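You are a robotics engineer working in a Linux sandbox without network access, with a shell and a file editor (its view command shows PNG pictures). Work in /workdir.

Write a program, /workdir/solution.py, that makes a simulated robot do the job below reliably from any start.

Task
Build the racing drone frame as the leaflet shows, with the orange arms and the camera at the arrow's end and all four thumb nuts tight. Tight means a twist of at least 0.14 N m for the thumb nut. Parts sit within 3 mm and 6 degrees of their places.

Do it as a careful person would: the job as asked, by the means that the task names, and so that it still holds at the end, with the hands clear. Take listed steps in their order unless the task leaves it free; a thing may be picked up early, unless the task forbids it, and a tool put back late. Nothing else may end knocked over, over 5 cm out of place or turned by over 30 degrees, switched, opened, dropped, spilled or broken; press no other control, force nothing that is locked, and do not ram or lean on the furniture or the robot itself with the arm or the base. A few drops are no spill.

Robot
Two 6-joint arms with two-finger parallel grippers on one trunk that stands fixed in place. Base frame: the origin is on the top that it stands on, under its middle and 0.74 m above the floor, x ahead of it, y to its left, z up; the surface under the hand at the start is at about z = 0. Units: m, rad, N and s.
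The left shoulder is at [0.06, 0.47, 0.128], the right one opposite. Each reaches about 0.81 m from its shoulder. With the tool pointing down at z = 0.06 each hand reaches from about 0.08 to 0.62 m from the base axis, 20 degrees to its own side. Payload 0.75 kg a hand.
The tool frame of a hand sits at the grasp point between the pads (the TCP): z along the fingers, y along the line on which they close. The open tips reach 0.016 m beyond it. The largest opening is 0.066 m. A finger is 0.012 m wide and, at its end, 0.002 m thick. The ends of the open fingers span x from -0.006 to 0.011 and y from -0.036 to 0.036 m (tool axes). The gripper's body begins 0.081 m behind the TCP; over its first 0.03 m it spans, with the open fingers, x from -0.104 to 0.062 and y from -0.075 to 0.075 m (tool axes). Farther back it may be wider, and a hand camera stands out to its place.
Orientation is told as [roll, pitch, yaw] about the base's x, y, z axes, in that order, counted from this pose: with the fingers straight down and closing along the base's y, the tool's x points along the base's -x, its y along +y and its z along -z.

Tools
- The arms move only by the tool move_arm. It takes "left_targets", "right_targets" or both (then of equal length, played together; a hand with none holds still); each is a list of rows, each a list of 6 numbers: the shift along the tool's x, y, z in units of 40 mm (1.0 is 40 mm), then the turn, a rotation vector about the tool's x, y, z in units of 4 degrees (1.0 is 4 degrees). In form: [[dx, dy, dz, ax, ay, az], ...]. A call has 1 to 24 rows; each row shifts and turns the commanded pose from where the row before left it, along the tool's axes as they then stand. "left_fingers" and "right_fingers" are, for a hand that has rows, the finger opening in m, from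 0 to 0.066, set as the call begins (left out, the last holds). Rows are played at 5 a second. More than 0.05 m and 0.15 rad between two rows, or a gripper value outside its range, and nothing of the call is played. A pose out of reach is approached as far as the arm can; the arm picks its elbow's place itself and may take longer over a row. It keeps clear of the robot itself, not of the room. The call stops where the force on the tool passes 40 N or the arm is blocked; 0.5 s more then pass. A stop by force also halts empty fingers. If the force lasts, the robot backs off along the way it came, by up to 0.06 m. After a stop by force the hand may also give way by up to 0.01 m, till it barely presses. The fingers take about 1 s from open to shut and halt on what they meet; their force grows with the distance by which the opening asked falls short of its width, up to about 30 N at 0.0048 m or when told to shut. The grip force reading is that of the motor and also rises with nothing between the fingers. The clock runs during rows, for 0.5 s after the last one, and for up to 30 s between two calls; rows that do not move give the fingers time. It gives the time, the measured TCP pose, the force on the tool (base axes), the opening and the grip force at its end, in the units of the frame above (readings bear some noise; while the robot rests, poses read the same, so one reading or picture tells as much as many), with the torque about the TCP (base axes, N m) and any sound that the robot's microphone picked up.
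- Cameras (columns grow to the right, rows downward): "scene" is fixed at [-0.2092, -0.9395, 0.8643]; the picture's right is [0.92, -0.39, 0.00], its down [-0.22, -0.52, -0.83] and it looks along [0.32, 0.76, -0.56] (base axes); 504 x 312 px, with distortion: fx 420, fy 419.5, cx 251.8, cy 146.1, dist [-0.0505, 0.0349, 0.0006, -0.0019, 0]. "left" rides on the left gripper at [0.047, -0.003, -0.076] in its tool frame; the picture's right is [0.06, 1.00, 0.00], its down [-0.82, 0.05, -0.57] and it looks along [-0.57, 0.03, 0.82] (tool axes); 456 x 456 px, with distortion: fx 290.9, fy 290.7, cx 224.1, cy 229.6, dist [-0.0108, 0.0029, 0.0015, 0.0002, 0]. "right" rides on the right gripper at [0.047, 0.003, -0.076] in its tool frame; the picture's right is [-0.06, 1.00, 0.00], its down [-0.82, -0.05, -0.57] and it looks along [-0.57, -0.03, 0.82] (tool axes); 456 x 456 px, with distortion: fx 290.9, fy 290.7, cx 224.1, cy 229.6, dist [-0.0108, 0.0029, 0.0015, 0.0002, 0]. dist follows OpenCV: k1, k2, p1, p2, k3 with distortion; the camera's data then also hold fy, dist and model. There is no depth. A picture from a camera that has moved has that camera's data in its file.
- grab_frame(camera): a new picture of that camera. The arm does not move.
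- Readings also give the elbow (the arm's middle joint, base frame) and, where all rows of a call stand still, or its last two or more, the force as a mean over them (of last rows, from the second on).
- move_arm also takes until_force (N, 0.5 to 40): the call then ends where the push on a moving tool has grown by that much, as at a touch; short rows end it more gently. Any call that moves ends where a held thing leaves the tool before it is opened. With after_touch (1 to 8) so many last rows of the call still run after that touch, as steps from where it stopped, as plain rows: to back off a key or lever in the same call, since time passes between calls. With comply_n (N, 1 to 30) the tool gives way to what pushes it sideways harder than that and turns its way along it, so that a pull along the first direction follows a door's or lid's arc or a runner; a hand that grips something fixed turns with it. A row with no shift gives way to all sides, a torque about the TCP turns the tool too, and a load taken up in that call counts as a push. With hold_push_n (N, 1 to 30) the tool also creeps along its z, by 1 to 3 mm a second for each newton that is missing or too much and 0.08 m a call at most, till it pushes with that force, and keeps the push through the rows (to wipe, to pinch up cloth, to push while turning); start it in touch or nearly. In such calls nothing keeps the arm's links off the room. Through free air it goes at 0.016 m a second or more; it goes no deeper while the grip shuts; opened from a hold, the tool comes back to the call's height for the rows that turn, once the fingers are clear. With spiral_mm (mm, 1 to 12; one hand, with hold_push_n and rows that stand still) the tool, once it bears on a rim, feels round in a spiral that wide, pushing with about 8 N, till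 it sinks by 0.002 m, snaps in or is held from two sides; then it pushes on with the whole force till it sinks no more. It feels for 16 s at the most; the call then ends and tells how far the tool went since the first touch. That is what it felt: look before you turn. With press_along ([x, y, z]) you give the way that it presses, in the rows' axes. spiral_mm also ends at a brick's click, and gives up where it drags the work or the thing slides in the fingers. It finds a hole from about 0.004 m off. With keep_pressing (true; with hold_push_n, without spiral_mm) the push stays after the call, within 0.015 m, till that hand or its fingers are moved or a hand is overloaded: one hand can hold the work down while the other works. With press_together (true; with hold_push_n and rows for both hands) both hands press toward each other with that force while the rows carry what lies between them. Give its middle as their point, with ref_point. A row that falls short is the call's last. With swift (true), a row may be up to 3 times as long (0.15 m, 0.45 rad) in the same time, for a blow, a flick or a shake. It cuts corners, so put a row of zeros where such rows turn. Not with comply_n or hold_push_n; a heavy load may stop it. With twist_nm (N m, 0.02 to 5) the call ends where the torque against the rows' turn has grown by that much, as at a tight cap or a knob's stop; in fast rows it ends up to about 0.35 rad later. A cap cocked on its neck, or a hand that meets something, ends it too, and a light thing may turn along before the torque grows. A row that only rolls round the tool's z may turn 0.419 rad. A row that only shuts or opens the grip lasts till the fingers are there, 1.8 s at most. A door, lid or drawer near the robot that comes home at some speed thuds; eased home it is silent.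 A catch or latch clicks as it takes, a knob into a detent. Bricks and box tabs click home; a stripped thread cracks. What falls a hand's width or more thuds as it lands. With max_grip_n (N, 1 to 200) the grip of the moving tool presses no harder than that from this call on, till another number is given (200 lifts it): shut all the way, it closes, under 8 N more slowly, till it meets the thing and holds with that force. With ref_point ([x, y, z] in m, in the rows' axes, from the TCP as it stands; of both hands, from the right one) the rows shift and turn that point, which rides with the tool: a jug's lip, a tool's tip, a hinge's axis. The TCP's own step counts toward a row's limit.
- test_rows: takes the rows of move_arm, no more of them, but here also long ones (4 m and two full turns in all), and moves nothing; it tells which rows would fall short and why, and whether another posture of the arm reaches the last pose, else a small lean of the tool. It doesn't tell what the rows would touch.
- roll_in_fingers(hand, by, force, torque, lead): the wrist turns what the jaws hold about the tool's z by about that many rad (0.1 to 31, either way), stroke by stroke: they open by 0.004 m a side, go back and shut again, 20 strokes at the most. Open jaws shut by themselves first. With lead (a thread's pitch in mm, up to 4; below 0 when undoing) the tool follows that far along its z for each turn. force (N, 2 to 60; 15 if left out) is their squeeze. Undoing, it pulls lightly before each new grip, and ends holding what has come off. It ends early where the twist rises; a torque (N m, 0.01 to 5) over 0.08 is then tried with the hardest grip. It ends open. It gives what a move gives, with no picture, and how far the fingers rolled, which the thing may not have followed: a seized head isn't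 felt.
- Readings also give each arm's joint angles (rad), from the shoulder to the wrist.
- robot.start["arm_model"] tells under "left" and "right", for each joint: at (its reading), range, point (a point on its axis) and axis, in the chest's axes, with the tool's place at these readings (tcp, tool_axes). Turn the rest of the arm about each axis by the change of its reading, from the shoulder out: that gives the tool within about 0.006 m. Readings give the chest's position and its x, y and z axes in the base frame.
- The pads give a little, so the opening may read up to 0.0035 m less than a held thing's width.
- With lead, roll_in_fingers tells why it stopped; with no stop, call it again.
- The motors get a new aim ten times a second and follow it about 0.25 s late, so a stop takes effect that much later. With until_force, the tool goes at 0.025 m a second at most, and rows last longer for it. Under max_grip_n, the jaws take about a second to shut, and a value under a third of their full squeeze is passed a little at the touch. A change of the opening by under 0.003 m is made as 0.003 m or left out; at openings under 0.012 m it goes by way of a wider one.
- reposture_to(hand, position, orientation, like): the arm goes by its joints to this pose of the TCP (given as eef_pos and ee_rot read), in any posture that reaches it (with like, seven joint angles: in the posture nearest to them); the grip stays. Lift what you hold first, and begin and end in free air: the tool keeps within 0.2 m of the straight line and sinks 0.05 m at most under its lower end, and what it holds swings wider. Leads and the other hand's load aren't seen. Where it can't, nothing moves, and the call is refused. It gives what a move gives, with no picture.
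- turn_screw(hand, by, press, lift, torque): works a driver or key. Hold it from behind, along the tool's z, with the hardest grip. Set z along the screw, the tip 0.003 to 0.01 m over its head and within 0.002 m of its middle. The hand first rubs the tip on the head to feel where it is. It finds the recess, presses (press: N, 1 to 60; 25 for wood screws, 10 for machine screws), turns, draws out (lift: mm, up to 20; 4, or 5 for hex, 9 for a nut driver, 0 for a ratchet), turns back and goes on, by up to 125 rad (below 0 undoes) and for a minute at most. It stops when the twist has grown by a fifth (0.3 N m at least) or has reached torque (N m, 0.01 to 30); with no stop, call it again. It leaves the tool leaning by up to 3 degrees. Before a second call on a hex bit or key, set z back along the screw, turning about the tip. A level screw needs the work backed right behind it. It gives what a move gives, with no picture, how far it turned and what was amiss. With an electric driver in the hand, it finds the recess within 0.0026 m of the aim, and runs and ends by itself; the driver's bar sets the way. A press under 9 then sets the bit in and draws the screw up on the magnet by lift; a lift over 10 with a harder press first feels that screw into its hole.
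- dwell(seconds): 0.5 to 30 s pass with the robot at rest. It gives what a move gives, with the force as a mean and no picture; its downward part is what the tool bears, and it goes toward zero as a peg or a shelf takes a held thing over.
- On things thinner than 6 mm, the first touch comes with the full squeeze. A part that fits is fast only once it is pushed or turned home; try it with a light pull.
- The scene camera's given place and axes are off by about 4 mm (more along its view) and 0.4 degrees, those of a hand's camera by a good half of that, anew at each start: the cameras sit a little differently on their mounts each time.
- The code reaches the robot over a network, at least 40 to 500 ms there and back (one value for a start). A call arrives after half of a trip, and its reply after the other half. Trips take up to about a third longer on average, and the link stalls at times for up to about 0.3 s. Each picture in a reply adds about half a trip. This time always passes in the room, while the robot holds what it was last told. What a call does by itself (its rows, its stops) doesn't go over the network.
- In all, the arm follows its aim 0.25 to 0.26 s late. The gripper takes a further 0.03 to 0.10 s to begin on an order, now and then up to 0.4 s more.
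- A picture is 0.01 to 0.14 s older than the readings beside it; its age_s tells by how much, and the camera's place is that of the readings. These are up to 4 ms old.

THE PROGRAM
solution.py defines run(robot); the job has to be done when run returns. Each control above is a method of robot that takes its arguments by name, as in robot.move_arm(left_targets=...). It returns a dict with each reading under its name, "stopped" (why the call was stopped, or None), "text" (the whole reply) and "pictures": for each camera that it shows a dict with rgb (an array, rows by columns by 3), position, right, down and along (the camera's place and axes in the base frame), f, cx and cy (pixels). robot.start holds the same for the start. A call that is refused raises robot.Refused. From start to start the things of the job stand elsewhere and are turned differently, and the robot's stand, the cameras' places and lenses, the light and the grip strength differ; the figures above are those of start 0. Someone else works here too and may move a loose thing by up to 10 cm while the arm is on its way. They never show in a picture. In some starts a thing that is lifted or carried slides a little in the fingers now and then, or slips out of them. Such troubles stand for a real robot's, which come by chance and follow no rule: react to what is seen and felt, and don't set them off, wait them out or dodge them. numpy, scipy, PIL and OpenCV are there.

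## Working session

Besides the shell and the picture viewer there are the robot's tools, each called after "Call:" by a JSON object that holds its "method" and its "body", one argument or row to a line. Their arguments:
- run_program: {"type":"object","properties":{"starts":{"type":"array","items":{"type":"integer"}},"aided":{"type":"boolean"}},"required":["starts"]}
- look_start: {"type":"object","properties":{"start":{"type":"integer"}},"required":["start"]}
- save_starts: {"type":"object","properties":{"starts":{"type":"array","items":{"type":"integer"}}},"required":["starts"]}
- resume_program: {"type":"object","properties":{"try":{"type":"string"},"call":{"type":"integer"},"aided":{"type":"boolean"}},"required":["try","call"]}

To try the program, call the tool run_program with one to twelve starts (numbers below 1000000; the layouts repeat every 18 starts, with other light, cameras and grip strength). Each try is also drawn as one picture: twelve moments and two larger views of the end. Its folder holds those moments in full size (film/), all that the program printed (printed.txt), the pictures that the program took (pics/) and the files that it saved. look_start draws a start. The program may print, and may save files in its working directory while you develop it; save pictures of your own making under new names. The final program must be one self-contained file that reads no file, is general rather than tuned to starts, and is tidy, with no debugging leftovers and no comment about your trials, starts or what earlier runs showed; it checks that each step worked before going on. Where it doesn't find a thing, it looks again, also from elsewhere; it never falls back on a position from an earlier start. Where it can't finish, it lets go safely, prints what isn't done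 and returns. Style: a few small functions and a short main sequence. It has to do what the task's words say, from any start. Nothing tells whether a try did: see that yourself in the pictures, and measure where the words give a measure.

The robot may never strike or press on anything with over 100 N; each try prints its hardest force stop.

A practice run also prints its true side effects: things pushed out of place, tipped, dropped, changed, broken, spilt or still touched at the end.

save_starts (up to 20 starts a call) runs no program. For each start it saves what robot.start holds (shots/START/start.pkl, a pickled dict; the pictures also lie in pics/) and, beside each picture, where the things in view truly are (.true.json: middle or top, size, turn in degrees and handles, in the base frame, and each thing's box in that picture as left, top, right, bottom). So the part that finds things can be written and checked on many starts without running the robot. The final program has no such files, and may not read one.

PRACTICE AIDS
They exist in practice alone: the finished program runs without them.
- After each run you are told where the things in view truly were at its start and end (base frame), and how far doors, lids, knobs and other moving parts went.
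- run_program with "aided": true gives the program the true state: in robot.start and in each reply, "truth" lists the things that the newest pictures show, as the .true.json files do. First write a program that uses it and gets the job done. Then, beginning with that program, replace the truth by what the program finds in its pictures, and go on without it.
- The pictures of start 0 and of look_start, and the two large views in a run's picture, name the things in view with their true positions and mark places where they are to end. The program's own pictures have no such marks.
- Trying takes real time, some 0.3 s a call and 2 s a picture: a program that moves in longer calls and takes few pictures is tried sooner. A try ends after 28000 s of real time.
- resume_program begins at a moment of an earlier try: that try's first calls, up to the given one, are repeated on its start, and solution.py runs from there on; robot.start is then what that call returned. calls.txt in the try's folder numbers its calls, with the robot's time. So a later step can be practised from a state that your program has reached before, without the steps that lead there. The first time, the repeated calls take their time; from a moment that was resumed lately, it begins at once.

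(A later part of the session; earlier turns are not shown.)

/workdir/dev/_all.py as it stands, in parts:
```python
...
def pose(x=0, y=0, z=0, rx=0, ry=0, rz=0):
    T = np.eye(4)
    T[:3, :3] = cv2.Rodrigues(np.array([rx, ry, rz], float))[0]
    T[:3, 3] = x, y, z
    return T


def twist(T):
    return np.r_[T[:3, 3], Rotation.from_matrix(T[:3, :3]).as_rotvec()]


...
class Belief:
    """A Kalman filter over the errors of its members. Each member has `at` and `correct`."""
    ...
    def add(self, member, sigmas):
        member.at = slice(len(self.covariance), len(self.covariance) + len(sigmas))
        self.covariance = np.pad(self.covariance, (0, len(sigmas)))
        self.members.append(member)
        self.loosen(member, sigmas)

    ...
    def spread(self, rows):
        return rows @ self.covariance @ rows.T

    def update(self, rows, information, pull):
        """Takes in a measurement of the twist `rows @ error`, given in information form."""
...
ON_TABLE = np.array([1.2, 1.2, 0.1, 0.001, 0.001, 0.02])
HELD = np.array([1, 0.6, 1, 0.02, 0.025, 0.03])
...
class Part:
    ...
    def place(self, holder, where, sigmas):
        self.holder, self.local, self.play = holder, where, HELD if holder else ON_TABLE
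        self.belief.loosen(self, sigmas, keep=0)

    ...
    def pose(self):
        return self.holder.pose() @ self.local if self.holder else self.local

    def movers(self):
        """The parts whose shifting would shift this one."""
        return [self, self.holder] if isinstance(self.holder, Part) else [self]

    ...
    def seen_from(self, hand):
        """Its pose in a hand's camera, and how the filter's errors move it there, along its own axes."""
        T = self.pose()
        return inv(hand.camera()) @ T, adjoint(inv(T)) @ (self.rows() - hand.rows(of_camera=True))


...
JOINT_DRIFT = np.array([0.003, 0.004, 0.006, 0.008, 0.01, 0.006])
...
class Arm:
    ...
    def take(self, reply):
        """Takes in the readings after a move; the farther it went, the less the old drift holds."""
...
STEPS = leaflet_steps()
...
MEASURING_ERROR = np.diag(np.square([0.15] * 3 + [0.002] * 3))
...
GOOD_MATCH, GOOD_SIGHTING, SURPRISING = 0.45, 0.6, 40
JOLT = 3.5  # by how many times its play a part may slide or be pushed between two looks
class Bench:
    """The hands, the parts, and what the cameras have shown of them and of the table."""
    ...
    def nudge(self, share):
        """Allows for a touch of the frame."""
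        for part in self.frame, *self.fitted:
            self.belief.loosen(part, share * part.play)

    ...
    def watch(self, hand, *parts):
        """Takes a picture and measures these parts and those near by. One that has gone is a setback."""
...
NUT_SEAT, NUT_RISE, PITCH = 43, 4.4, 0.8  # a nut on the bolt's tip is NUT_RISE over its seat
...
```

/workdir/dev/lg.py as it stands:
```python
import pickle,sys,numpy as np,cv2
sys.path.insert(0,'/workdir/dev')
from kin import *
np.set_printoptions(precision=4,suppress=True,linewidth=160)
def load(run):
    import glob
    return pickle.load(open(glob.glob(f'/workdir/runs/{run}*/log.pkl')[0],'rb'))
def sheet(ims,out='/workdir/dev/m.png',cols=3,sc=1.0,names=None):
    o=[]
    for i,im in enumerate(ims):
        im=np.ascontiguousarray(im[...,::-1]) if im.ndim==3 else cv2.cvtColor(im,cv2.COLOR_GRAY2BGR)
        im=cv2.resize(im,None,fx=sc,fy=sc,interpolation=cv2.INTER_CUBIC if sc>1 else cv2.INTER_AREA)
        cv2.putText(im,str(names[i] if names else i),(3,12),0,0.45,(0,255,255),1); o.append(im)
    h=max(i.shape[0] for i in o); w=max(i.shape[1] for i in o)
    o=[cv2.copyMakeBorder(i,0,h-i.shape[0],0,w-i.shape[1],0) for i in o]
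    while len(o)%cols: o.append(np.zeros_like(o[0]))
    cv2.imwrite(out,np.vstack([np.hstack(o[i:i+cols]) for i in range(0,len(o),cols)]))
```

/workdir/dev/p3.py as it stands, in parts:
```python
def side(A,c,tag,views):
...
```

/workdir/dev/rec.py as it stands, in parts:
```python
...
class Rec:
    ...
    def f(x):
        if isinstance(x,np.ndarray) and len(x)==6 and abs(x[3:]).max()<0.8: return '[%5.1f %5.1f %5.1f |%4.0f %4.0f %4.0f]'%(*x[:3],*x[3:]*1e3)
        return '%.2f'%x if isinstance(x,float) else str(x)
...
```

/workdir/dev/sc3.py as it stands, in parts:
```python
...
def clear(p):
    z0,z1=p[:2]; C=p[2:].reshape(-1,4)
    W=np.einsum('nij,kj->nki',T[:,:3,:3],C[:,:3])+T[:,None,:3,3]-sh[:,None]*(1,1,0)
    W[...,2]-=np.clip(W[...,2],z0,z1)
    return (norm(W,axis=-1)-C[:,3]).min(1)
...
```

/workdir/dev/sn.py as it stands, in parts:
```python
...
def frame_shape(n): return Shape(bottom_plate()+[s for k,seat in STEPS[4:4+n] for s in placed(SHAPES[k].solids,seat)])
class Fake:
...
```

```bash
cd /workdir; cat mk.sh; cat dev/wrap.py; cat dev/rp.py; cat dev/loc.py; cat dev/sk.py; cat dev/lie.py
```

```text
#!/bin/sh
cd /workdir; cat src/[a-z]_*.py $1 > solution.py; python -c "import ast;ast.parse(open('solution.py').read())"; wc -l solution.py

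# ---- dev only
import pickle, time, traceback, sys
np.set_printoptions(precision=2,suppress=True,linewidth=170)
class Rec:
    def __init__(s,robot): s.r=robot; s.start=robot.start; s.log=[]; s.Refused=robot.Refused; s.t0=time.time()
    def __getattr__(s,name):
        f=getattr(s.r,name)
        def g(**k):
            r=f(**k); s.log.append((name,k,r))
            if r.get('stopped') and 'torque grew' not in r['stopped']: ev('STOP',r['stopped'][:150])
            return r
        return g
    def dump(s):
        pickle.dump((s.start,s.log),open('log.pkl','wb')); print('calls',len(s.log),'pics',sum(e[0]=='grab_frame' for e in s.log),'real',round(time.time()-s.t0),'cpu',round(time.process_time()))
EV=[]; REC=[None]
def fmt(x):
    if isinstance(x,np.ndarray) and x.shape==(4,4): x=twist(x); return '(%.1f %.1f %.1f|%.2f %.2f %.2f)'%tuple(x)
    if isinstance(x,Part): return x.kind+'#%d'%(x.at.start//6-6)
    if isinstance(x,Hand): return x.side
    if isinstance(x,Plan): return 'plan(%s %s at %s grasp %s goal %s)'%(fmt(x.part),x.hand.side,fmt(x.part.pose()),fmt(x.grasp.tool),fmt(x.goal))
    if isinstance(x,Hold): return 'c%d %s motor %d lean %.2f yaw %.2f'%(x.corner,x.hand.side,x.motor,np.arccos(-x.tool[2,2]),np.arctan2(-x.tool[0,1],x.tool[1,1]))
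    if isinstance(x,(Bench,View)) or callable(x): return ''
    if isinstance(x,list): return '['+' '.join(map(fmt,x))+']'
    return '%.3f'%x if isinstance(x,float) else str(x)
def ev(*a): EV.append('%4d '%(len(REC[0].log) if REC[0] else 0)+' '.join(map(fmt,a)))
def traced(name,show=False):
    f=globals()[name]
    def g(*a,**k):
        if not show: ev('>',name,*a)
        try: r=f(*a,**k)
        except (Setback,Trouble) as e: ev('!',name,e); raise
        if show: ev('<',name,*a[1:],'=',r)
        return r
    globals()[name]=g
for n in 'pick put mount thread_on press_home let_go park fit_part tighten straighten grip_motor slide_home run_down screw_down free_hands place_plate grip_nut'.split(): traced(n)
for n in 'long_stroke firm_stroke idle_torque choose_site thread_on swing_of'.split(): traced(n,True)
_measure,_loosen,_scan,_settle=Bench.measure,Belief.loosen,Bench.scan,Hand.settle
def measure(s,hand,view,part,insist=False):
    Z0=part.seen_from(hand)[0]; m=_measure(s,hand,view,part,insist)
    if insist or (m is not None and m<GOOD_MATCH and sys._getframe(1).f_code.co_name=='watch' and False):
        d=twist(inv(Z0)@part.seen_from(hand)[0]); ev('     see',hand.side[0],part,m,'moved %.1f %.1f %.1f|%.0f %.0f %.0f'%(*d[:3],*d[3:]*1e3))
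    return m
def loosen(s,member,*a,**k):
    if sys._getframe(1).f_code.co_name=='absorb': ev('     SURPRISE',member)
    _loosen(s,member,*a,**k)
def scan(s,hand):
    _scan(s,hand); ev('scan',hand,hand.pose(),'lost:',s.lost())
_seek=Bench.seek
def seek(s,hand):
    was=s.lost(); _seek(s,hand); ev('seek',hand,hand.pose(),'lost:',s.lost(),'found:',[[p,p.pose(),p.quality] for p in was if p.quality])
Bench.seek=seek
def settle(s,goal,tol):
    n=len(REC[0].log)
    try: _settle(s,goal,tol)
    finally: ev('     settle',len(REC[0].log)-n,norm((goal-s.pose())[:3,3]),(inv(goal)@s.pose())[:3,3].round(1),twist(inv(goal)@s.pose())[3:].round(2))
Bench.measure,Belief.loosen,Bench.scan,Hand.settle=measure,loosen,scan,settle
_offset=Bench.offset
def offset(s,part,seat):
    r=_offset(s,part,seat)
    if sys._getframe(1).f_code.co_name in('press_home',): ev('     offset',part,r.round(3))
    return r
Bench.offset=offset
_run=run
def run(robot):
    robot=REC[0]=Rec(robot)
    try: _run(robot)
    except Exception: traceback.print_exc(limit=-4)
    open('events.txt','w').write('\n'.join(EV)+'\n'); robot.dump()
# exact replay of a run with its own code; dumps its trace
import sys,pickle,numpy as np,os
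D='/workdir/runs/'+sys.argv[1]
exec(open(D+'/solution.py').read().split('# ---- dev only')[0])
st,L=pickle.load(open(D+'/log.pkl','rb'))
class Fake:
    class Refused(Exception): pass
    def __init__(s): s.start=st; s.i=0
    def __getattr__(s,name):
        def f(**k):
            n,k0,r=L[s.i]; s.i+=1; assert n==name,(s.i,n,name); return r
        return f
F=Fake(); NCALL=lambda:F.i
exec(open('/workdir/dev/tracer.py').read())
try: run(F)
except Exception as e: print('ended',repr(e))
pickle.dump(TR,open(D+'/trace.pkl','wb')); print(F.i,len(L),len(TR))
# believed offsets of the mounted arms from their seats: loc.py RUN lo hi step
from eng import *
run,lo,hi,step=sys.argv[1],*map(int,sys.argv[2:5]); TR=pickle.load(open(glob.glob(f'/workdir/runs/{run}*/trace.pkl')[0],'rb')); last=-99
for e in TR:
    if e[2]=='watch' and lo<=e[0]<=hi and e[0]>=last+step:
        last=e[0]; P=e[-1]['parts']; ids=list(P); out=[]
        for k in ids[1:5]:
            h,L,q=P[k]
            if h==ids[0]:
                c=min(range(4),key=lambda c:distance(L,STEPS[c][1])); d=twist(inv(STEPS[c][1])@L); out.append('c%d %4.1f %4.1f %4.1f|%3.0f %3.0f %4.0f'%(c,*d[:3],*d[3:]*1e3))
        f=twist(P[ids[0]][1]); print(e[0]+1,e[3][0],'F %.1f %.1f %.1f|%.0f %.0f %.0f'%(*f[:3],*f[3:]*1e3),' ; '.join(out))
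# replays search pictures with the present seek: sk.py RUN n_watch partindex lo hi
from sn import *
import copy
run,n,kind,lo,hi=sys.argv[1:6]
b,h,parts,v,m=restore(run,int(n)); st,L=load(run); H={h.side:h for h in b.hands}; r=h.robot
part=b.frame if kind=='frame' else parts[-1]; print(part.kind,m); part.holder,part.local,part.quality=None,part.pose(),0
Bench.chart=lambda *a:None; ims=[]; names=[]
_c=Bench.candidates
def cands(*a):
    F=sorted(_c(*a),key=lambda f:-f[0])
    for f in F[:2]: print('     cand of %d: %.2f match %.2f'%(len(F),f[0],f[2].match),twist(f[1]).round(1).tolist())
    return F
Bench.candidates=cands
for i in range(m,int(hi)):
    name,k,rep=L[i]
    if name=='move_arm': H['left' if 'left_targets' in k else 'right'].take(rep)
    elif i>=int(lo):
        r.grab_frame=lambda camera: rep; h=H[k['camera']]; t0=time.time(); part.quality=0; b.seek(h)
        print(i+1,'%.1fs'%(time.time()-t0),'q %.2f'%part.quality,twist(part.pose()).round(2) if part.quality else '',[p.kind for p in b.lost() if p is not part])
        if part.quality or len(sys.argv)>6:
            v=h.view(); ims.append(ticks(v,[(part.shape,part.seen_from(h)[0])],h.camera()[2,:3],(0,0,456,380),1.0)); names.append(i+1)
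        T=[t for t in rep['truth'] if kind in t['name'] and t['tilt']>3]
        if T: print('      truth',[(t['centre'],t['yaw'],t['tilt']) for t in T])
sheet(ims[:9],cols=3,names=names)
# can a spacer or nut that lies on the half-built frame, or near a shoulder, be taken?
from dry import *
import dry as DR
st=pickle.load(open('/workdir/shots/17/start.pkl','rb')); b=Bench(type('F',(),dict(start=st))())
b.frame.local=b.site=pose(220,15); b.frame.quality=1
b.frame.shape=Shape(bottom_plate()+[s for kind,seat in STEPS[:8] for s in placed(SHAPES[kind].solids,seat)])
b.mat=(TABLE[...,0]>130)&(TABLE[...,0]<480)&(abs(TABLE[...,1])<500); b.bare=b.mat
rng=np.random.default_rng(0)
H=relief([(b.frame.shape,b.frame.pose())])
for kind in ROUND:
    p=[p for p in b.parts if p.kind==kind][0]; p.quality=1; n=ok=0; used=[]
    while n<30:
        T=pose(220+rng.uniform(-60,60),15+rng.uniform(-60,60),rz=rng.uniform(-pi,pi))@HANDLING[kind].rests[1]
        under=H[footprint(p.shape,T)]
        if under.max()>17 or (under>0).mean()>0 and np.median(under)<under.max()-1: continue
        p.local=pose(z=under.max())@T; n+=1
        if n==1: places=parking_places(b,p)
        G_=HANDLING[kind].grasps+HANDLING[kind].other_grasps
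        c,plan=best_plan(b,p,G_,places); ok+=plan is not None; used.append([i for i,g in enumerate(G_) if plan and g is plan.grasp])
    print(kind,ok,n,used)
    for xy in ((177,-418),(160,-440),(130,-380),(190,-470)):
        p.local=pose(*xy); c,plan=best_plan(b,p,G_,parking_places(b,p))
        print(xy,round(c,1),plan and (twist(p.pose()@plan.alias@plan.grasp.tool).round(2),plan.goal[:3,3]))
    p.quality=0
```

```bash
cd /workdir; cat dev/tracer.py dev/sn.py dev/eng.py dev/fr.py; ls runs/026*/trace.pkl; cat dev/dry.py
```

```text
# records the belief-level events of a run (exec'd after the program's source)
TR=[]; BENCH=[None]
def pid(x): return None if x is None else x.side if isinstance(x,Hand) else x.at.start
def snapshot(b):
    return dict(cov=b.belief.covariance.copy(),hands={h.side:(h.offset.copy(),h.drift.copy(),h.mount.copy(),h.joints.copy()) for h in b.hands},
                parts={pid(p):(pid(p.holder),p.local.copy(),p.quality) for p in b.parts})
def tr(*e):
    b=BENCH[0]
    if b: TR.append((NCALL(),[pid(p) for p in b.parts],*e))
def hook(owner,name,before=None,after=None):
    f=owner[name] if isinstance(owner,dict) else getattr(owner,name)
    def g(*a,**k):
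        caller=sys._getframe(1).f_code.co_name; j=1
        while caller in ('g','loosen','<genexpr>','<lambda>'): j+=1; caller=sys._getframe(j).f_code.co_name
        if before: before(caller,*a,**k)
        r=f(*a,**k)
        if after: after(caller,r,*a,**k)
        return r
    owner.__setitem__(name,g) if isinstance(owner,dict) else setattr(owner,name,g)
def _scanned(c,r,b,*a,**k): BENCH[0]=b; tr('sync',snapshot(b))
hook(Bench,'scan',after=_scanned); hook(Bench,'seek',after=_scanned)
hook(Arm,'take',after=lambda c,r,h,reply: tr('take',h.side))
hook(Hand,'view',after=lambda c,r,h: None)
hook(Bench,'watch',before=lambda c,b,h,*parts,**k: tr('watch',h.side,[pid(p) for p in parts],c,snapshot(b)))
hook(Belief,'loosen',before=lambda c,s,m,sig,*a,**k: c not in ('take','absorb','place','add') and tr('loosen',pid(m),np.array(sig),c))
hook(Part,'place',before=lambda c,p,holder,where,sig: c!='admit' and tr('place',pid(p),pid(holder),where.copy(),np.array(sig),c))
hook(globals(),'pick',before=lambda c,b,plan: tr('alias',pid(plan.part),plan.alias))
hook(globals(),'mount',before=lambda c,b,plan: tr('mount',pid(plan.part),inv(b.frame.pose())@plan.goal))
hook(globals(),'lower',after=lambda c,r,*a: tr('lower',pid(a[-2]),c,r))
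hook(globals(),'turn_nut',after=lambda c,r,b,h,nut,*a,**k: tr('height',pid(nut),nut.local[2,3]))
# overlays of the belief recorded in a run's trace: sn.py RUN n1,n2 [box]  (belief just before that picture; n+ = before the next)
from eng import *
import functools
from c2 import ticks
@functools.lru_cache(None)
def frame_shape(n): return Shape(bottom_plate()+[s for k,seat in STEPS[4:4+n] for s in placed(SHAPES[k].solids,seat)])
class Fake:
    def __init__(s,st): s.start=st
def restore(run,n):
    st,L=load(run); TR=pickle.load(open(glob.glob(f'/workdir/runs/{run}*/trace.pkl')[0],'rb')); r=Fake(st); b=Bench(r)
    O={p.at.start:p for p in b.parts}; O.update({h.side:h for h in b.hands}); O[None]=None
    m,ids,what,*a=next(e for e in TR if e[0]>=n-1 and e[2]=='watch'); s=a[-1]
    b.belief.covariance=s['cov'].copy()
    for k,v in s['hands'].items(): O[k].offset,O[k].drift,O[k].mount,O[k].joints=(x.copy() for x in v)
    b.parts=[p for p in b.parts if p.at.start in ids]; b.frame.shape=frame_shape(len(STEPS)+1-len(b.parts))
    for k,(h,local,q) in s['parts'].items(): O[k].holder,O[k].local,O[k].quality=O[h],local.copy(),q; O[k].play=HELD if h else ON_TABLE
    for p in b.parts:
        if p.holder is b.frame and p.kind.endswith(('arm','nut')): b.fitted.append(p); p.play=ON_BOLT
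    h=O[a[0]]; h.opening=next(1000*e[2][h.side+'_grip_width'] for e in L[m::-1] if h.side+'_grip_width' in e[2])
    r.grab_frame=lambda camera: L[m][2]
    return b,h,[O[i] for i in a[1]],h.view(),m+1
if __name__=='__main__':
    ims=[]; names=[]
    for n in sys.argv[2].split(','):
        b,h,parts,v,m=restore(sys.argv[1],int(n.strip('+')))
        if n.endswith('+'):
            try: b.watch(h,*parts)
            except Setback as e: print(e)
        near=list(dict.fromkeys([*parts,*b.in_sight(h,v,260)]))
        ims.append(ticks(v,[(p.shape,p.seen_from(h)[0]) for p in near],h.camera()[2,:3],(0,0,456,380),1.5)); names.append(n)
    sheet(ims,cols=2,names=names)
import glob,pickle,json,time,sys
_src=''.join(open(f).read() for f in sorted(glob.glob('/workdir/src/[a-z]_*.py')))
open('/workdir/dev/_all.py','w').write(_src)
exec(compile(_src,'/workdir/dev/_all.py','exec'))
from lg import sheet,load
np.set_printoptions(precision=3,suppress=True,linewidth=170)
def overlay(view,items,up,sc=2,crop=False):
    im=cv2.resize(np.clip(view.rgb,0,255).astype(np.uint8),None,fx=sc,fy=sc,interpolation=cv2.INTER_CUBIC); U=[]
    for i,(shape,Z) in enumerate(items):
        e=outline(view,shape,Z,items[:i]+items[i+1:],up)
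        if not len(e.points): continue
        off,cl=edge_offsets(view,e,Z,2); u=view.pixels(apply(Z,e.points)); U.append(u)
        for p,o,c in zip(u,off,cl): cv2.circle(im,tuple((((p+.5)*sc-.5)*16).astype(int)),12,(0,255,0) if c>.4 and abs(o)<0.9 else (255,0,0),-1,cv2.LINE_AA,4)
    if crop and U:
        lo=np.clip(U[0].min(0)-10,0,456).astype(int)*sc; hi=np.clip(U[0].max(0)+10,0,456).astype(int)*sc; im=im[lo[1]:hi[1],lo[0]:hi[0]]
    return im
def truth_pose(t,kind):
    x,y=np.array(t['centre'][:2])*1e3; a=np.radians(t['yaw'])
    if kind=='bottom plate': return pose(x,y,rz=a-pi/2)@pose(-16)
    if kind=='camera deck': return pose(x,y,rz=a-pi/2)@pose(-9)
    if kind.endswith('arm'): return pose(x,y,rz=a)@pose(-34,0,1)@pose(ry=-0.03)
    if kind=='leaflet': return pose(x,y,rz=a+pi/2)
    return pose(x,y,rz=a)
def truth_list(things):
    arms=sorted([t for t in things if t['name']=='motor arm'],key=lambda t:t['centre'][0]); out=[]
    for t in things:
        k=t['name']
        if k=='motor arm': k='orange arm' if arms.index(t)<2 else 'white arm'
        if k=='racing frame leaflet': k='leaflet'
        if k in SHAPES: out.append((k,truth_pose(t,k)))
    return out
def truth_start(n):
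    T=[]
    for f in sorted(glob.glob(f'/workdir/shots/{n%18}/pics/*.true.json')):
        for t in json.load(open(f))['things']:
            if not any(u['name']==t['name'] and u['centre']==t['centre'] for u in T): T.append(t)
    return truth_list(T)
# true frame pose at the start of each main step: fr.py RUN...
from eng import *
import re
for run in sys.argv[1:]:
    st,L=load(run); E=open(glob.glob(f'/workdir/runs/{run}*/events.txt')[0]).read().split('\n'); F={}; last=None
    for i,(n,k,r) in enumerate(L):
        for t in r.get('truth',[]) if n=='grab_frame' else []:
            if t['name']=='bottom plate': last=truth_pose(t,'bottom plate')
        F[i+1]=last
    out=[]; prev=None; name=None
    for l in E+['%d > straighten end'%len(L)]:
        m=re.match(r'\s*(\d+) > (fit_part|run_down|straighten|tighten|screw_down)\s+(\w+)',l)
        if m:
            T=F[int(m[1])]
            if prev is not None:
                d=(T-prev)[:2,3]; a=np.degrees(twist(inv(prev)@T)[5])
                if norm(d)>2.5 or abs(a)>2: out.append('%s@%s(%+.0f %+.0f %+.0f°)'%(name,n0,*d,a))
            else: out.append('site %s'%twist(T)[[0,1,5]].round(1).tolist())
            prev=T; name=m[2][:3]+':'+m[3][:3]; n0=m[1]
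    print(run,' '.join(out),'end',twist(T)[[0,1,5]].round(1).tolist())
runs/026_start133/trace.pkl
runs/026_start138/trace.pkl
# dry run: perfect kinematics, oracle vision; checks the flow and planning on all layouts
from eng import *
import eng
G=eng.__dict__
def leaflet_pose(n):
    for f in sorted(glob.glob(f'/workdir/shots/{n%18}/pics/*.true.json')):
        for t in json.load(open(f))['things']:
            if 'leaflet' in t['name']: return t
class Dry:
    class Refused(Exception): pass
    def __init__(s,n):
        s.start=pickle.load(open(f'/workdir/shots/{n}/start.pkl','rb')); s.state={k:v for k,v in s.start.items()}; s.calls=0; s.rows=0; s.b=None; s.spin={}; s.aim={}
    def move_arm(s,**k):
        side='left' if 'left_targets' in k else 'right'; h=[h for h in s.b.hands if h.side==side][0]
        T=s.aim.get(side,h.read_pose(s.state)); qa=inverse(h.shoulder,h.read_pose(s.state)); rows=np.array(k[side+'_targets'])*np.repeat([40,np.radians(4)],3); s.calls+=1; s.rows+=len(rows); stop=None
        assert 0<len(rows)<=24
        for r in rows:
            roll=norm(r[3:5])<1e-6
            assert norm(r[:3])<=50 and norm(r[3:])<=(0.419 if roll else 0.15),r
            T=T@pose(*r)
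            q=inverse(h.shoulder,T); err=norm((forward(h.shoulder,q)[0]-T)[:3,3])
            qa=np.clip(qa,q-DEAD_BAND,q+DEAD_BAND)
            if err>3 or (q<h.limits[:,0]-.02).any() or (q>h.limits[:,1]+.02).any(): print('   LIMIT',side,q,err,sys._getframe(3).f_code.co_name,sys._getframe(4).f_code.co_name)
        s.aim[side]=T; T=forward(h.shoulder,qa)[0]
        s.state[side+'_eef_pos']=T[:3,3]/1e3; s.state[side+'_ee_rot']=Rotation.from_matrix((T@inv(DOWN))[:3,:3]).as_euler('xyz')
        if side+'_fingers' in k:
            w=k[side+'_fingers']*1e3
            if w==0:
                p,g=min(((p,g) for p in s.b.known() for g in HANDLING[p.kind].grasps+HANDLING[p.kind].other_grasps),key=lambda pg:norm((pg[0].pose()@pg[1].tool-T)[:3,3])); w=g.width-1; s.cur=p
            s.state[side+'_grip_width']=w/1e3
        tq=0
        if s.state[side+'_grip_width']<0.02 and getattr(s,'cur',None) in s.b.parts and s.cur.kind=='thumb nut' and s.cur.holder is s.b.frame:
            s.spin[s.cur]=s.spin.get(s.cur,0)+rows[:,5].sum(); tq=np.clip(0.17*(s.spin[s.cur]-37),0,.28)
            if tq>0 and 'twist_nm' in k: stop='torque'; s.aim[side]=T
        s.state[side+'_torque']=-T[:3,2]*tq
        return dict(s.state,stopped=stop)
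def dry(n,verbose=False):
    r=Dry(n); pics=[0]; log=[]
    Bench.measure=lambda *a,**k:1.0
    def watch(b,hand,*parts): pics[0]+=1
    Bench.watch=watch
    def survey(b):
        r.b=b
        for k,T in truth_start(n):
            if k=='leaflet': continue
            p=next(p for p in b.parts if p.kind==k and not p.quality); p.local=T; p.quality=1
        for i,p in enumerate(p for p in b.parts if not p.quality): print('  missing',p.kind); p.local=pose(200+50*i,-420); p.quality=1
        t=leaflet_pose(n) or dict(centre=[.66,.15]); c=np.array(t['centre'][:2])*1e3
        b.mat=(TABLE[...,0]>WHITE_STRIP-130)&(TABLE[...,0]<c[0]-96)&(abs(TABLE[...,1])<500)
        b.bare=b.mat|(TABLE[...,0]<WHITE_STRIP)&(TABLE[...,0]>-100)&(abs(TABLE[...,1])<600)
        b.foreign=foreign_heights(~((TABLE[...,0]>c[0]-96)&(abs(TABLE[...,1]-c[1])<210)),TABLE[...,0]<WHITE_STRIP)
    G['survey']=survey
    def carry(b,plan):
        log.append('%s:%s'%(plan.hand.side[0],plan.part.kind[:3])); C(b,plan)
    def pick(b,plan):
        log.append(plan.hand.side[0]); P(b,plan)
    def tighten(b,hold,swing):
        c=min(c for c,h in holds(b,hold.corner,hold.motor)); log.append('|c%d%s m%d %.2f/%.1f'%(hold.corner,hold.hand.side[0],hold.motor,np.arccos(-hold.tool[2,2]),c)); TI(b,hold,swing)
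    def thread_on(b,hand,part,seat):
        log[-1]+='%.0f'%(10*hand.slack(b.frame.pose()@pose(z=64-seat[2,3])@seat@inv(part.local))); return TH(b,hand,part,seat)
    G['thread_on']=thread_on; G['carry']=carry; G['pick']=pick; G['tighten']=tighten
    t0=time.process_time(); run(r)
    if verbose: return r.b
    print(n,'cpu %.0f calls %d rows %d pics %d'%(time.process_time()-t0,r.calls,r.rows,pics[0]),'site',twist(r.b.frame.pose())[[0,1,5]].round(1),' '.join(log))
C,P,TI,TH=carry,pick,tighten,thread_on
if __name__=='__main__':
    for n in sys.argv[1:]: dry(int(n))
```

```bash
cd /workdir/dev; cat > ol.py <<'EOF'
# open-loop replay of a run's trace with the present filter: ol.py RUN [variant] [lo hi verbose]
from sn import *
import eng
G=eng.__dict__
run=sys.argv[1]; variant=sys.argv[2] if len(sys.argv)>2 else ''; lo,hi=map(int,sys.argv[3:5]) if len(sys.argv)>4 else (0,0)
st,L=load(run); TR=pickle.load(open(glob.glob(f'/workdir/runs/{run}*/trace.pkl')[0],'rb')); r=Fake(st); b=Bench(r)
O={p.at.start:p for p in b.parts}; O.update({h.side:h for h in b.hands}); O[None]=None
OLD_BOLT=np.array([0.05,0.05,0.05,0.001,0.001,0.03]); OLD_TABLE=np.array([1.2,1.2,0.1,0.001,0.001,0.02])
if variant: exec(open('var_%s.py'%variant).read(),G)
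def sync(s):
    b.belief.covariance=s['cov'].copy()
    for k,v in s['hands'].items(): O[k].offset,O[k].drift,O[k].mount,O[k].joints=(x.copy() for x in v)
    for k,(h,local,q) in s['parts'].items():
        O[k].holder,O[k].local,O[k].quality=O[h],local.copy(),q
N=dict(sur=0); _l=Belief.loosen; seen=set()
def loosen(s,m,*a,**k):
    if sys._getframe(1).f_code.co_name=='absorb' and isinstance(m,Part): N['sur']+=1; seen.add(m.kind)
    _l(s,m,*a,**k)
Belief.loosen=loosen
_m=Bench.measure; M={}
def measure(s,hand,view,part,insist=False):
    m=_m(s,hand,view,part,insist)
    if m is not None: M[part]=m
    return m
Bench.measure=measure
rows=[]; alias=None; last_h={}
for n,ids,what,*a in TR:
    if len(ids)!=len(b.parts):
        b.parts=[p for p in b.parts if p.at.start in ids]; b.frame.shape=frame_shape(len(STEPS)+1-len(b.parts))
    if what=='sync':
        if not b.frame.quality or n<40 or not a[0]['parts'][ids[0]][2]: sync(a[0])
        else:
            for k,(h,local,q) in a[0]['parts'].items():
                if q and not O[k].quality: O[k].place(None,local.copy(),(1.5,1.5,0.2,0.002,0.002,0.03)); O[k].quality=q
    elif what=='take': O[a[0]].take(L[n-1][2])
    elif what=='alias': O[a[0]].local=O[a[0]].local@a[1]
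    elif what=='height':
        nut=O[a[0]]; drop=last_h[a[0]]-a[1]; last_h[a[0]]=a[1]; drop=np.clip(drop,0,0.7); nut.local[2,3]=max(nut.local[2,3]-drop,NUT_SEAT)
        _l(b.belief,nut,G.get('NUT_TURN',lambda d:HELD*(0.1,0.1,0.3,0.1,0.1,0))(drop))
    elif what=='loosen':
        p,sig,c=O[a[0]],a[1],a[2]
        if c=='nudge':
            if p is b.frame: b.nudge(sig[0]/1.2)
        elif c=='take_hold': _l(b.belief,p,G['ON_TABLE'])
        elif c!='turn_nut': _l(b.belief,p,sig)
    elif what=='place':
        p,h,where,sig,c=O[a[0]],O[a[1]],*a[2:]
        if c=='pick': w=inv(h.pose())@p.pose(); w[1,3]=where[1,3]; where=w
        if h is None: sig=G.get('PUT_DOWN',sig)
        p.place(h,where.copy(),sig)
        if c=='fit_part':
            p.play=G['ON_BOLT']; last_h[a[0]]=where[2,3]
            if p not in b.fitted: b.fitted.append(p)
    elif what=='watch':
        h=O[a[0]]; parts=[O[i] for i in a[1]]; r.grab_frame=lambda camera: L[n][2]
        for k,(_,local,q) in a[-1]['parts'].items():
            if not q and k!=ids[0]: O[k].quality=0
            if k in last_h: last_h[k]=local[2,3]
        Z=[p.seen_from(h)[0] for p in parts]; s0=N['sur']; M.clear(); seen.clear(); msg=''
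        try: b.watch(h,*parts)
        except Setback as e: msg=str(e); print(n+1,msg); b.frame.quality=1
        d=[twist(inv(z)@p.seen_from(h)[0]) for z,p in zip(Z,parts)]; f=twist(b.frame.pose())
        on=parts[0] is b.frame or parts[0].holder is b.frame
        if on and b.frame.holder is None: rows.append((n,norm(d[0][:2]),abs(d[0][2]),M.get(parts[0],np.nan),f[2],1e3*np.arccos(b.frame.pose()[2,2]),N['sur']-s0,M.get(b.frame,np.nan)))
        if lo<=n+1<=hi: print(n+1,h.side[0],a[2][:9],parts[0].kind[:6],'d',d[0][:3].round(1),'F',f[:3].round(1),' '.join('%s%.2f'%(p.kind[0],m) for p,m in M.items()),seen or '')
R=np.array(rows); q=lambda c,*p: np.nanpercentile(R[:,c],p).round(2).tolist()
print(run,variant,'n',len(R),'xy',q(1,50,90,99),'z',q(2,50,90,99),'match',q(3,1,10,50),'fm',q(7,1,10,50),'Fz',q(4,0,50,100),'tilt',q(5,50,100),'sur',int(R[:,6].sum()))
EOF
cat > var_a.py <<'EOF'
ON_BOLT=np.array([0,0,0,0,0,0.03])
NUT_TURN=lambda d:(0,0,d/3,0,0,0)
EOF
cat > var_b.py <<'EOF'
ON_BOLT=np.array([0,0,0,0,0,0.03]); ON_TABLE=np.array([1.2,1.2,0,0,0,0.02]); PUT_DOWN=np.array([2.4,2.4,0.2,0.002,0.002,0.04])
NUT_TURN=lambda d:(0,0,d/3,0,0,0)
def absorb(self, hand, part, found):
    Z, rows = part.seen_from(hand)
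    soften = inv(np.eye(6) + found.information @ MEASURING_ERROR)
    information = soften @ found.information
    pull = soften @ found.pull + information @ twist(inv(Z) @ found.pose)
    for mover in part.movers()+[hand]:
        scatter = information + information @ self.belief.spread(rows) @ information + 1e-6 * np.eye(6)
        if pull @ inv(scatter) @ pull > SURPRISING and part.quality:
            self.belief.loosen(mover, np.r_[np.zeros(6),JOINT_DRIFT,np.zeros(6)] if mover is hand else JOLT * mover.play)
    self.belief.update(rows, information, pull)
Bench.absorb=absorb
EOF
export OMP_NUM_THREADS=1 OPENBLAS_NUM_THREADS=1
(time python ol.py 026_start133 '' 905 950 > /tmp/o1 2>&1) 2>/tmp/t1 & python ol.py 026_start133 a 905 950 > /tmp/o2 2>&1; wait; cat /tmp/o1 /tmp/o2 /tmp/t1
```

```text
921 r grip_nut thumb  d [ 0.9  0.8 -0. ] F [198.6   3.8  -2.8] o0.91 b0.90 w0.93 t0.69 o0.73 t1.00 t0.95 
935 r grip_nut thumb  d [0.6 0.4 1. ] F [198.5   2.9  -2.7] w0.92 b0.77 o0.91 t0.76 t0.94 t0.94 o0.65 
948 r grip_nut thumb  d [ 0.7 -0.9 -0. ] F [197.9   2.6  -2.7] w0.93 b0.78 o0.93 t0.76 t0.93 t0.87 
026_start133  n 160 xy [0.73, 1.73, 3.62] z [0.69, 2.18, 4.25] match [0.53, 0.73, 0.85] fm [0.53, 0.66, 0.83] Fz [-6.05, -0.5, 0.43] tilt [7.64, 26.27] sur 38
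921 r grip_nut thumb  d [1.3 1.9 5.6] F [197.9   4.9  -8.3] o0.89 b0.86 w0.96 t0.70 o0.76 t0.98 t0.98 
935 r grip_nut thumb  d [0.5 1.  1.4] F [198.3   5.3  -7.9] w0.91 b0.82 o0.89 t0.76 t0.92 t0.95 o0.66 
948 r grip_nut thumb  d [ 0.9 -0.7 -0.1] F [197.8   5.3  -7.9] w0.95 b0.81 o0.92 t0.74 t0.93 t0.87 
026_start133 a n 160 xy [0.79, 2.36, 4.61] z [0.86, 2.54, 6.9] match [0.54, 0.72, 0.85] fm [0.51, 0.66, 0.83] Fz [-11.99, -0.59, 0.43] tilt [7.66, 43.44] sur 54

real	2m12.097s
user	1m48.029s
sys	0m2.957s
```

```bash
cd /workdir/dev; export OMP_NUM_THREADS=1 OPENBLAS_NUM_THREADS=1
python ol.py 026_start133 b 300 950 > /tmp/o1 2>&1 & python ol.py 026_start133 a 300 950 > /tmp/o2 2>&1; wait; tail -1 /tmp/o1; grep -c . /tmp/o1; grep "{" /tmp/o2 | cut -c1-150 | head -60
```

```text
026_start133 b n 160 xy [0.72, 2.21, 4.3] z [0.91, 2.43, 3.78] match [0.54, 0.72, 0.85] fm [0.51, 0.68, 0.82] Fz [-0.1, 0.04, 0.38] tilt [3.76, 4.78] sur 51
135
353 r take_hold spacer d [-0.2  0.6  2. ] F [199.    0.4  -0.9] o0.86 o0.87 b0.84 s0.99 {'bottom plate', 'orange arm'}
355 r take_hold spacer d [-0.8 -0.9  2.3] F [199.9  -3.5  -0.5] o0.71 o0.74 s1.00 {'bottom plate', 'orange arm'}
362 r pick spacer d [-0.4 -0.3 -0.6] F [198.5  -4.8  -0.9] o0.69 o0.71 s0.95 {'bottom plate', 'orange arm'}
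410 l press_hom bottom d [ 0.4 -0.7  1.9] F [199.1   0.8   0.1] b0.73 t0.85 o0.86 t0.83 w0.86 {'bottom plate'}
494 l run_down bottom d [-0.5 -0.2 -1.9] F [200.7   2.1  -1.8] o0.96 b0.83 w0.67 o0.91 w0.86 t0.91 t0.97 {'bottom plate'}
524 r grip_nut thumb  d [-0.7 -1.   0.2] F [201.6   1.5  -2. ] o0.95 b0.87 w0.66 t0.95 t0.93 o0.88 {'bottom plate'}
533 r grip_nut thumb  d [0.3 0.7 0.9] F [199.4  -2.1  -3.3] o0.90 b0.62 w0.63 t0.83 t0.96 {'bottom plate', 'orange arm'}
541 r grip_nut thumb  d [-0.9  2.3  0.6] F [198.6  -2.9  -4.5] o0.90 b0.65 w0.63 t0.94 t0.85 o0.88 {'bottom plate'}
548 r grip_nut thumb  d [-0.4  2.3  2. ] F [197.9  -4.4  -5.6] o0.88 b0.65 w0.63 t0.96 t0.86 {'bottom plate'}
555 r grip_nut thumb  d [-0.2  2.6  2.3] F [197.7  -5.2  -6.5] o0.88 b0.67 w0.65 t0.97 t0.85 {'bottom plate'}
562 r grip_nut thumb  d [-0.1  2.9  2.5] F [197.4  -6.4  -7.3] o0.89 b0.67 w0.66 t0.94 t0.86 {'bottom plate'}
569 r grip_nut thumb  d [-0.1  2.9  2.3] F [197.   -7.1  -8. ] o0.88 b0.74 w0.64 o0.94 t0.98 t0.82 {'bottom plate'}
579 r take_hold thumb  d [-1.1  2.4  1.6] F [204.8  -0.8  -7.3] o0.94 b0.87 w0.76 t0.98 {'bottom plate'}
581 r take_hold thumb  d [ 0.1  0.4 -0.5] F [204.8  -0.4  -5.9] o0.85 w0.73 b0.57 t0.97 {'white arm'}
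621 r grip_nut thumb  d [-0.1 -0.1  1.4] F [204.2  -1.1  -5.9] b0.86 w0.56 t0.95 t0.90 {'thumb nut'}
629 r grip_nut thumb  d [-0.5 -0.5  0.9] F [204.2  -1.4  -5.9] b0.86 w0.59 t0.96 t0.98 {'thumb nut'}
684 r grip_nut thumb  d [-1.2  0.8 -0.5] F [203.6   0.3  -5.4] w0.74 b0.84 w0.64 t0.97 t0.85 t0.99 o0.97 {'bottom plate'}
692 r grip_nut thumb  d [0.5 0.2 1.5] F [204.1   0.2  -5.2] w0.74 b0.76 w0.66 t0.79 t0.97 {'bottom plate'}
751 l let_go bottom d [-0.5 -2.4 -5.3] F [198.3   1.3  -0.6] b0.91 o0.98 t0.98 t0.92 w0.94 {'bottom plate'}
753 l grip_moto orange d [-1.1  0.6  0.6] F [198.3   0.6  -2. ] o0.90 b0.65 o0.86 t0.89 t0.91 t0.90 t0.97 w0.75 {'bottom plate'}
755 l grip_moto orange d [-0.2 -0.3  0.9] F [197.8   1.5  -3.3] o0.83 b0.62 o0.87 t0.91 t0.88 t0.97 t0.89 w0.80 {'bottom plate', 'orange arm'}
762 l straighte bottom d [1.  1.6 0.1] F [198.9   4.1  -4.5] o0.87 b0.60 o0.82 t0.83 t0.94 t0.90 t0.90 w0.81 {'bottom plate', 'orange arm'}
767 r grip_moto orange d [ 0.1 -2.3  1.9] F [197.9   4.4  -5.2] o0.91 b0.78 o0.88 w0.79 t0.89 t0.99 t0.92 t0.96 {'bottom plate'}
769 r grip_moto orange d [-0.2  0.6  2.7] F [197.4   3.   -5.8] o0.85 b0.72 o0.89 w0.46 t0.88 t0.86 t0.98 t0.89 w0.80 {'bottom plate', 'orange arm'}
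777 r straighte bottom d [-0.3 -0.1 -2.7] F [197.2   4.5  -7. ] o0.91 b0.74 o0.87 t0.89 t1.00 t0.95 t0.89 {'bottom plate'}
779 r grip_moto orange d [-0.5 -0.2  0.2] F [197.2   6.1  -7. ] o0.89 b0.80 o0.90 t0.88 t0.88 t0.98 t0.93 w0.79 {'bottom plate'}
781 r grip_moto orange d [0.3 0.3 2.4] F [197.3   4.6  -6.8] o0.85 b0.75 o0.87 t0.90 t0.88 t0.98 t0.95 w0.80 {'bottom plate', 'orange arm'}
788 r straighte bottom d [-0.3 -0.8 -2.1] F [197.3   5.6  -7.8] o0.93 b0.75 o0.85 t0.89 t1.00 t0.94 t0.92 w0.78 {'bottom plate'}
792 l grip_moto white  d [-3.9  2.6  5.7] F [197.4   6.6  -8.1] w0.77 b0.66 o0.91 t0.88 t0.88 t0.99 w0.83 t0.83 {'bottom plate'}
794 l grip_moto white  d [-0.2 -0.3  1.6] F [197.5   8.5  -8.6] w0.71 b0.54 o0.88 o0.50 t0.89 t0.82 t1.00 t0.84 w0.83 {'white arm', 'bottom plate'}
800 l straighte bottom d [-0.6 -0.8 -0.2] F [197.1   8.5  -9.3] w0.72 b0.58 o0.87 t0.90 t0.99 t0.76 w0.80 t0.96 {'bottom plate', 'thumb nut'}
804 r grip_moto white  d [-1.6  5.3 -4.8] F [199.5  10.9 -10.3] w0.63 {'white arm'}
806 r grip_moto white  d [2.9 0.6 3. ] F [198.3   6.2  -9.6] w0.75 {'white arm', 'bottom plate'}
824 l grip_nut thumb  d [-1.8 -3.   6.5] F [198.6   7.9  -8.4] b0.79 o0.93 w0.88 t1.00 t0.99 o0.69 {'bottom plate', 'orange arm'}
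868 r grip_moto white  d [3.7 2.2 7.5] F [197.1   4.5  -8.5] w0.75 b0.64 o0.91 w0.82 t0.88 t0.80 t0.99 {'bottom plate'}
870 r grip_moto white  d [-0.1  0.6  1.4] F [196.6   3.5  -9. ] w0.64 b0.72 o0.87 t0.76 t0.87 t1.00 t0.94 w0.78 {'bottom plate'}
877 r straighte bottom d [-0.9 -0.5 -0.7] F [195.9   3.8 -10.1] w0.79 b0.68 o0.89 t0.71 t0.88 t1.00 t0.96 w0.78 {'bottom plate'}
879 r grip_moto white  d [-0.4 -0.8  0.5] F [194.3   3.5 -10.7] w0.81 b0.69 o0.93 t0.88 t0.74 t0.99 t0.97 {'bottom plate'}
881 r grip_moto white  d [-0.7  1.3  2.1] F [195.5   1.5 -10.8] w0.59 b0.57 o0.88 o0.78 t0.73 t0.86 t1.00 t0.88 w0.79 {'white arm', 'bottom plate'}
888 r straighte bottom d [-1.1  0.1 -1.4] F [195.1   1.8 -11.7] w0.80 b0.66 o0.89 t0.73 t0.88 t1.00 t0.94 {'bottom plate'}
898 r straighte bottom d [-0.7 -1.2 -0.9] F [195.8   1.5 -12. ] w0.78 b0.65 o0.88 t0.71 t0.87 t0.99 t0.95 w0.76 {'bottom plate'}
```

```bash
cd /workdir/dev; cat tt.py; python - <<'EOF'
from lg import load
st,L=load('026_start133')
for i in (200,353,362,410,494,533,569,751,762,800,898,948):
    n,k,r=L[i-1]
    j=i-1
    while L[j][0]!='grab_frame': j-=1
    r=L[j][2]
    print(j+1,[(t['name'][:6],[round(c*1e3,1) for c in t['centre']],t['yaw'],t['tilt']) for t in r['truth'] if t['name'] in('motor arm','bottom plate')])
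EOF
grep -n "fit_part\|offset" ../runs/026_start133/events.txt | head -40 | cut -c1-150
```

```text
# true poses of a kind at pictures: tt.py RUN kind lo hi
from eng import *
run,kind,lo,hi=sys.argv[1:]; st,L=load(run); last=None
for i in range(int(lo),int(hi)):
    n,k,r=L[i]
    if n=='grab_frame':
        s=' | '.join('%s %s yaw %s tilt %s z %s'%(t['name'][:6],(np.array(t['centre'][:2])*1e3).round(),t['yaw'],t['tilt'],(np.array(t['foot_top_z'])*1e3).round()) for t in r['truth'] if any(x in t['name'] for x in kind.split(',')))
        if s!=last: print(i+1,s)
        last=s
200 [('bottom', [207.0, -2.0, 25.0], 89.0, 0), ('motor ', [250.0, 53.0, 23.0], 43.0, 0), ('motor ', [248.0, -59.0, 23.0], -45.0, 0), ('motor ', [134.0, -58.0, 23.0], -135.0, 0), ('motor ', [136.0, 56.0, 33.0], 135.0, 0)]
353 [('bottom', [208.0, -3.0, 25.0], 89.0, 0), ('motor ', [250.0, 53.0, 23.0], 43.0, 0), ('motor ', [248.0, -59.0, 23.0], -45.0, 0), ('motor ', [135.0, -58.0, 23.0], -135.0, 0), ('motor ', [137.0, 55.0, 23.0], 134.0, 0)]
362 [('bottom', [208.0, -3.0, 25.0], 89.0, 0), ('motor ', [250.0, 53.0, 23.0], 43.0, 0), ('motor ', [248.0, -59.0, 23.0], -45.0, 0), ('motor ', [135.0, -58.0, 23.0], -135.0, 0), ('motor ', [137.0, 55.0, 23.0], 134.0, 0)]
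410 [('bottom', [207.0, -1.0, 25.0], 88.0, 0), ('motor ', [250.0, 54.0, 23.0], 43.0, 0), ('motor ', [247.0, -58.0, 23.0], -46.0, 0), ('motor ', [134.0, -57.0, 23.0], -134.0, 0), ('motor ', [137.0, 57.0, 23.0], 134.0, 0)]
494 [('bottom', [210.0, -1.0, 25.0], 85.0, 0), ('motor ', [253.0, 53.0, 23.0], 43.0, 0), ('motor ', [248.0, -59.0, 23.0], -46.0, 0), ('motor ', [135.0, -54.0, 23.0], -136.0, 0), ('motor ', [141.0, 59.0, 23.0], 134.0, 0)]
533 [('bottom', [211.0, -1.0, 25.0], 85.0, 0), ('motor ', [254.0, 53.0, 23.0], 44.0, 0), ('motor ', [249.0, -59.0, 23.0], -46.0, 0), ('motor ', [136.0, -54.0, 23.0], -136.0, 0), ('motor ', [142.0, 59.0, 23.0], 134.0, 0)]
569 [('bottom', [213.0, -3.0, 25.0], 84.0, 0), ('motor ', [258.0, 50.0, 23.0], 42.0, 0), ('motor ', [249.0, -61.0, 23.0], -48.0, 0), ('motor ', [136.0, -53.0, 23.0], -138.0, 0), ('motor ', [145.0, 60.0, 23.0], 132.0, 0)]
751 [('bottom', [207.0, -1.0, 25.0], 88.0, 0), ('motor ', [246.0, 55.0, 23.0], 47.0, 0), ('motor ', [246.0, -57.0, 23.0], -44.0, 0), ('motor ', [134.0, -57.0, 23.0], -133.0, 0), ('motor ', [134.0, 55.0, 23.0], 137.0, 0)]
762 [('bottom', [207.0, -1.0, 25.0], 88.0, 0), ('motor ', [249.0, 53.0, 23.0], 42.0, 0), ('motor ', [247.0, -57.0, 23.0], -44.0, 0), ('motor ', [134.0, -57.0, 23.0], -133.0, 0), ('motor ', [134.0, 55.0, 23.0], 137.0, 0)]
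800 [('bottom', [207.0, -1.0, 25.0], 89.0, 0), ('motor ', [249.0, 53.0, 23.0], 42.0, 0), ('motor ', [246.0, -58.0, 23.0], -46.0, 0), ('motor ', [134.0, -57.0, 23.0], -133.0, 0), ('motor ', [136.0, 57.0, 23.0], 134.0, 0)]
898 [('bottom', [206.0, -2.0, 25.0], 84.0, 0), ('motor ', [253.0, 48.0, 23.0], 38.0, 0), ('motor ', [241.0, -62.0, 23.0], -50.0, 0), ('motor ', [129.0, -52.0, 23.0], -140.0, 0), ('motor ', [140.0, 61.0, 23.0], 129.0, 0)]
948 [('bottom', [205.0, -3.0, 25.0], 84.0, 0), ('motor ', [251.0, 47.0, 23.0], 38.0, 0), ('motor ', [239.0, -63.0, 23.0], -50.0, 0), ('motor ', [127.0, -52.0, 23.0], -140.0, 0), ('motor ', [139.0, 60.0, 23.0], 129.0, 0)]
42:  81 > fit_part  orange arm (32.0 32.0 4.0|0.00 0.00 0.79)
62: 104      offset orange arm#1 [ 0.01 -0.36 38.56  0.    0.   -0.  ]
67: 109      offset orange arm#1 [ 0.14 -0.8  -0.15 -0.    0.   -0.  ]
70: 112 > fit_part  orange arm (32.0 -32.0 4.0|0.00 0.00 -0.79)
88: 135      offset orange arm#2 [-0.8   1.19 38.54 -0.    0.   -0.  ]
93: 140      offset orange arm#2 [ 0.01  0.4   1.16 -0.   -0.01 -0.  ]
96: 143 > fit_part  white arm (-32.0 -32.0 4.0|-0.00 -0.00 -2.36)
113: 165      offset white arm#4 [ 0.17 -0.48 38.55 -0.    0.    0.01]
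118: 170      offset white arm#4 [ 0.63  0.13 -1.79  0.   -0.    0.  ]
121: 173 > fit_part  white arm (-32.0 32.0 4.0|0.00 0.00 2.36)
138: 198      offset white arm#3 [ 0.19 -0.61 39.08 -0.   -0.   -0.  ]
143: 203      offset white arm#3 [ 0.22 -0.43 -2.2  -0.    0.    0.  ]
146: 206 > fit_part  camera deck (0.0 0.0 13.0|0.00 0.00 0.00)
161: 229      offset camera deck#5 [ 0.25 -0.15 29.97  0.    0.   -0.  ]
166: 234      offset camera deck#5 [ 0.55 -0.37 -1.33 -0.01  0.   -0.  ]
169: 237 > fit_part  spacer (32.0 32.0 16.0|0.00 0.00 0.79)
187: 256      offset spacer#9 [-0.5   0.1  26.91  0.01  0.    0.  ]
192: 263      offset spacer#9 [-1.25 -0.71  1.01 -0.    0.    0.  ]
196: 266 > fit_part  spacer (32.0 -32.0 16.0|0.00 0.00 -0.79)
214: 291      offset spacer#8 [-0.12  0.17 26.54  0.   -0.    0.  ]
219: 296      offset spacer#8 [-0.46  0.5   1.7   0.01  0.   -0.  ]
223: 299 > fit_part  spacer (-32.0 -32.0 16.0|-0.00 -0.00 -2.36)
241: 321      offset spacer#6 [-0.68  0.1  27.68 -0.    0.    0.  ]
246: 328      offset spacer#6 [-2.34 -0.61  1.58 -0.01  0.01 -0.  ]
250: 331 > fit_part  spacer (-32.0 32.0 16.0|0.00 0.00 2.36)
281: 374      offset spacer#7 [-1.07  0.01 27.59 -0.   -0.    0.  ]
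286: 381      offset spacer#7 [-1.   -0.76  2.02 -0.01 -0.    0.  ]
290: 384 > fit_part  top plate (0.0 0.0 40.0|0.00 0.00 0.00)
307: 405      offset top plate#10 [-0.37  0.07  2.18 -0.    0.    0.  ]
313: 410      offset top plate#10 [-0.54  0.05 -1.87  0.    0.    0.  ]
317: 413 > fit_part  thumb nut (32.0 32.0 43.0|0.00 0.00 0.79)
369: 494 > fit_part  thumb nut (32.0 -32.0 43.0|0.00 0.00 -0.79)
427: 576 > fit_part  thumb nut (-32.0 -32.0 43.0|-0.00 -0.00 -2.36)
482: 657 > fit_part  thumb nut (-32.0 32.0 43.0|0.00 0.00 2.36)
```

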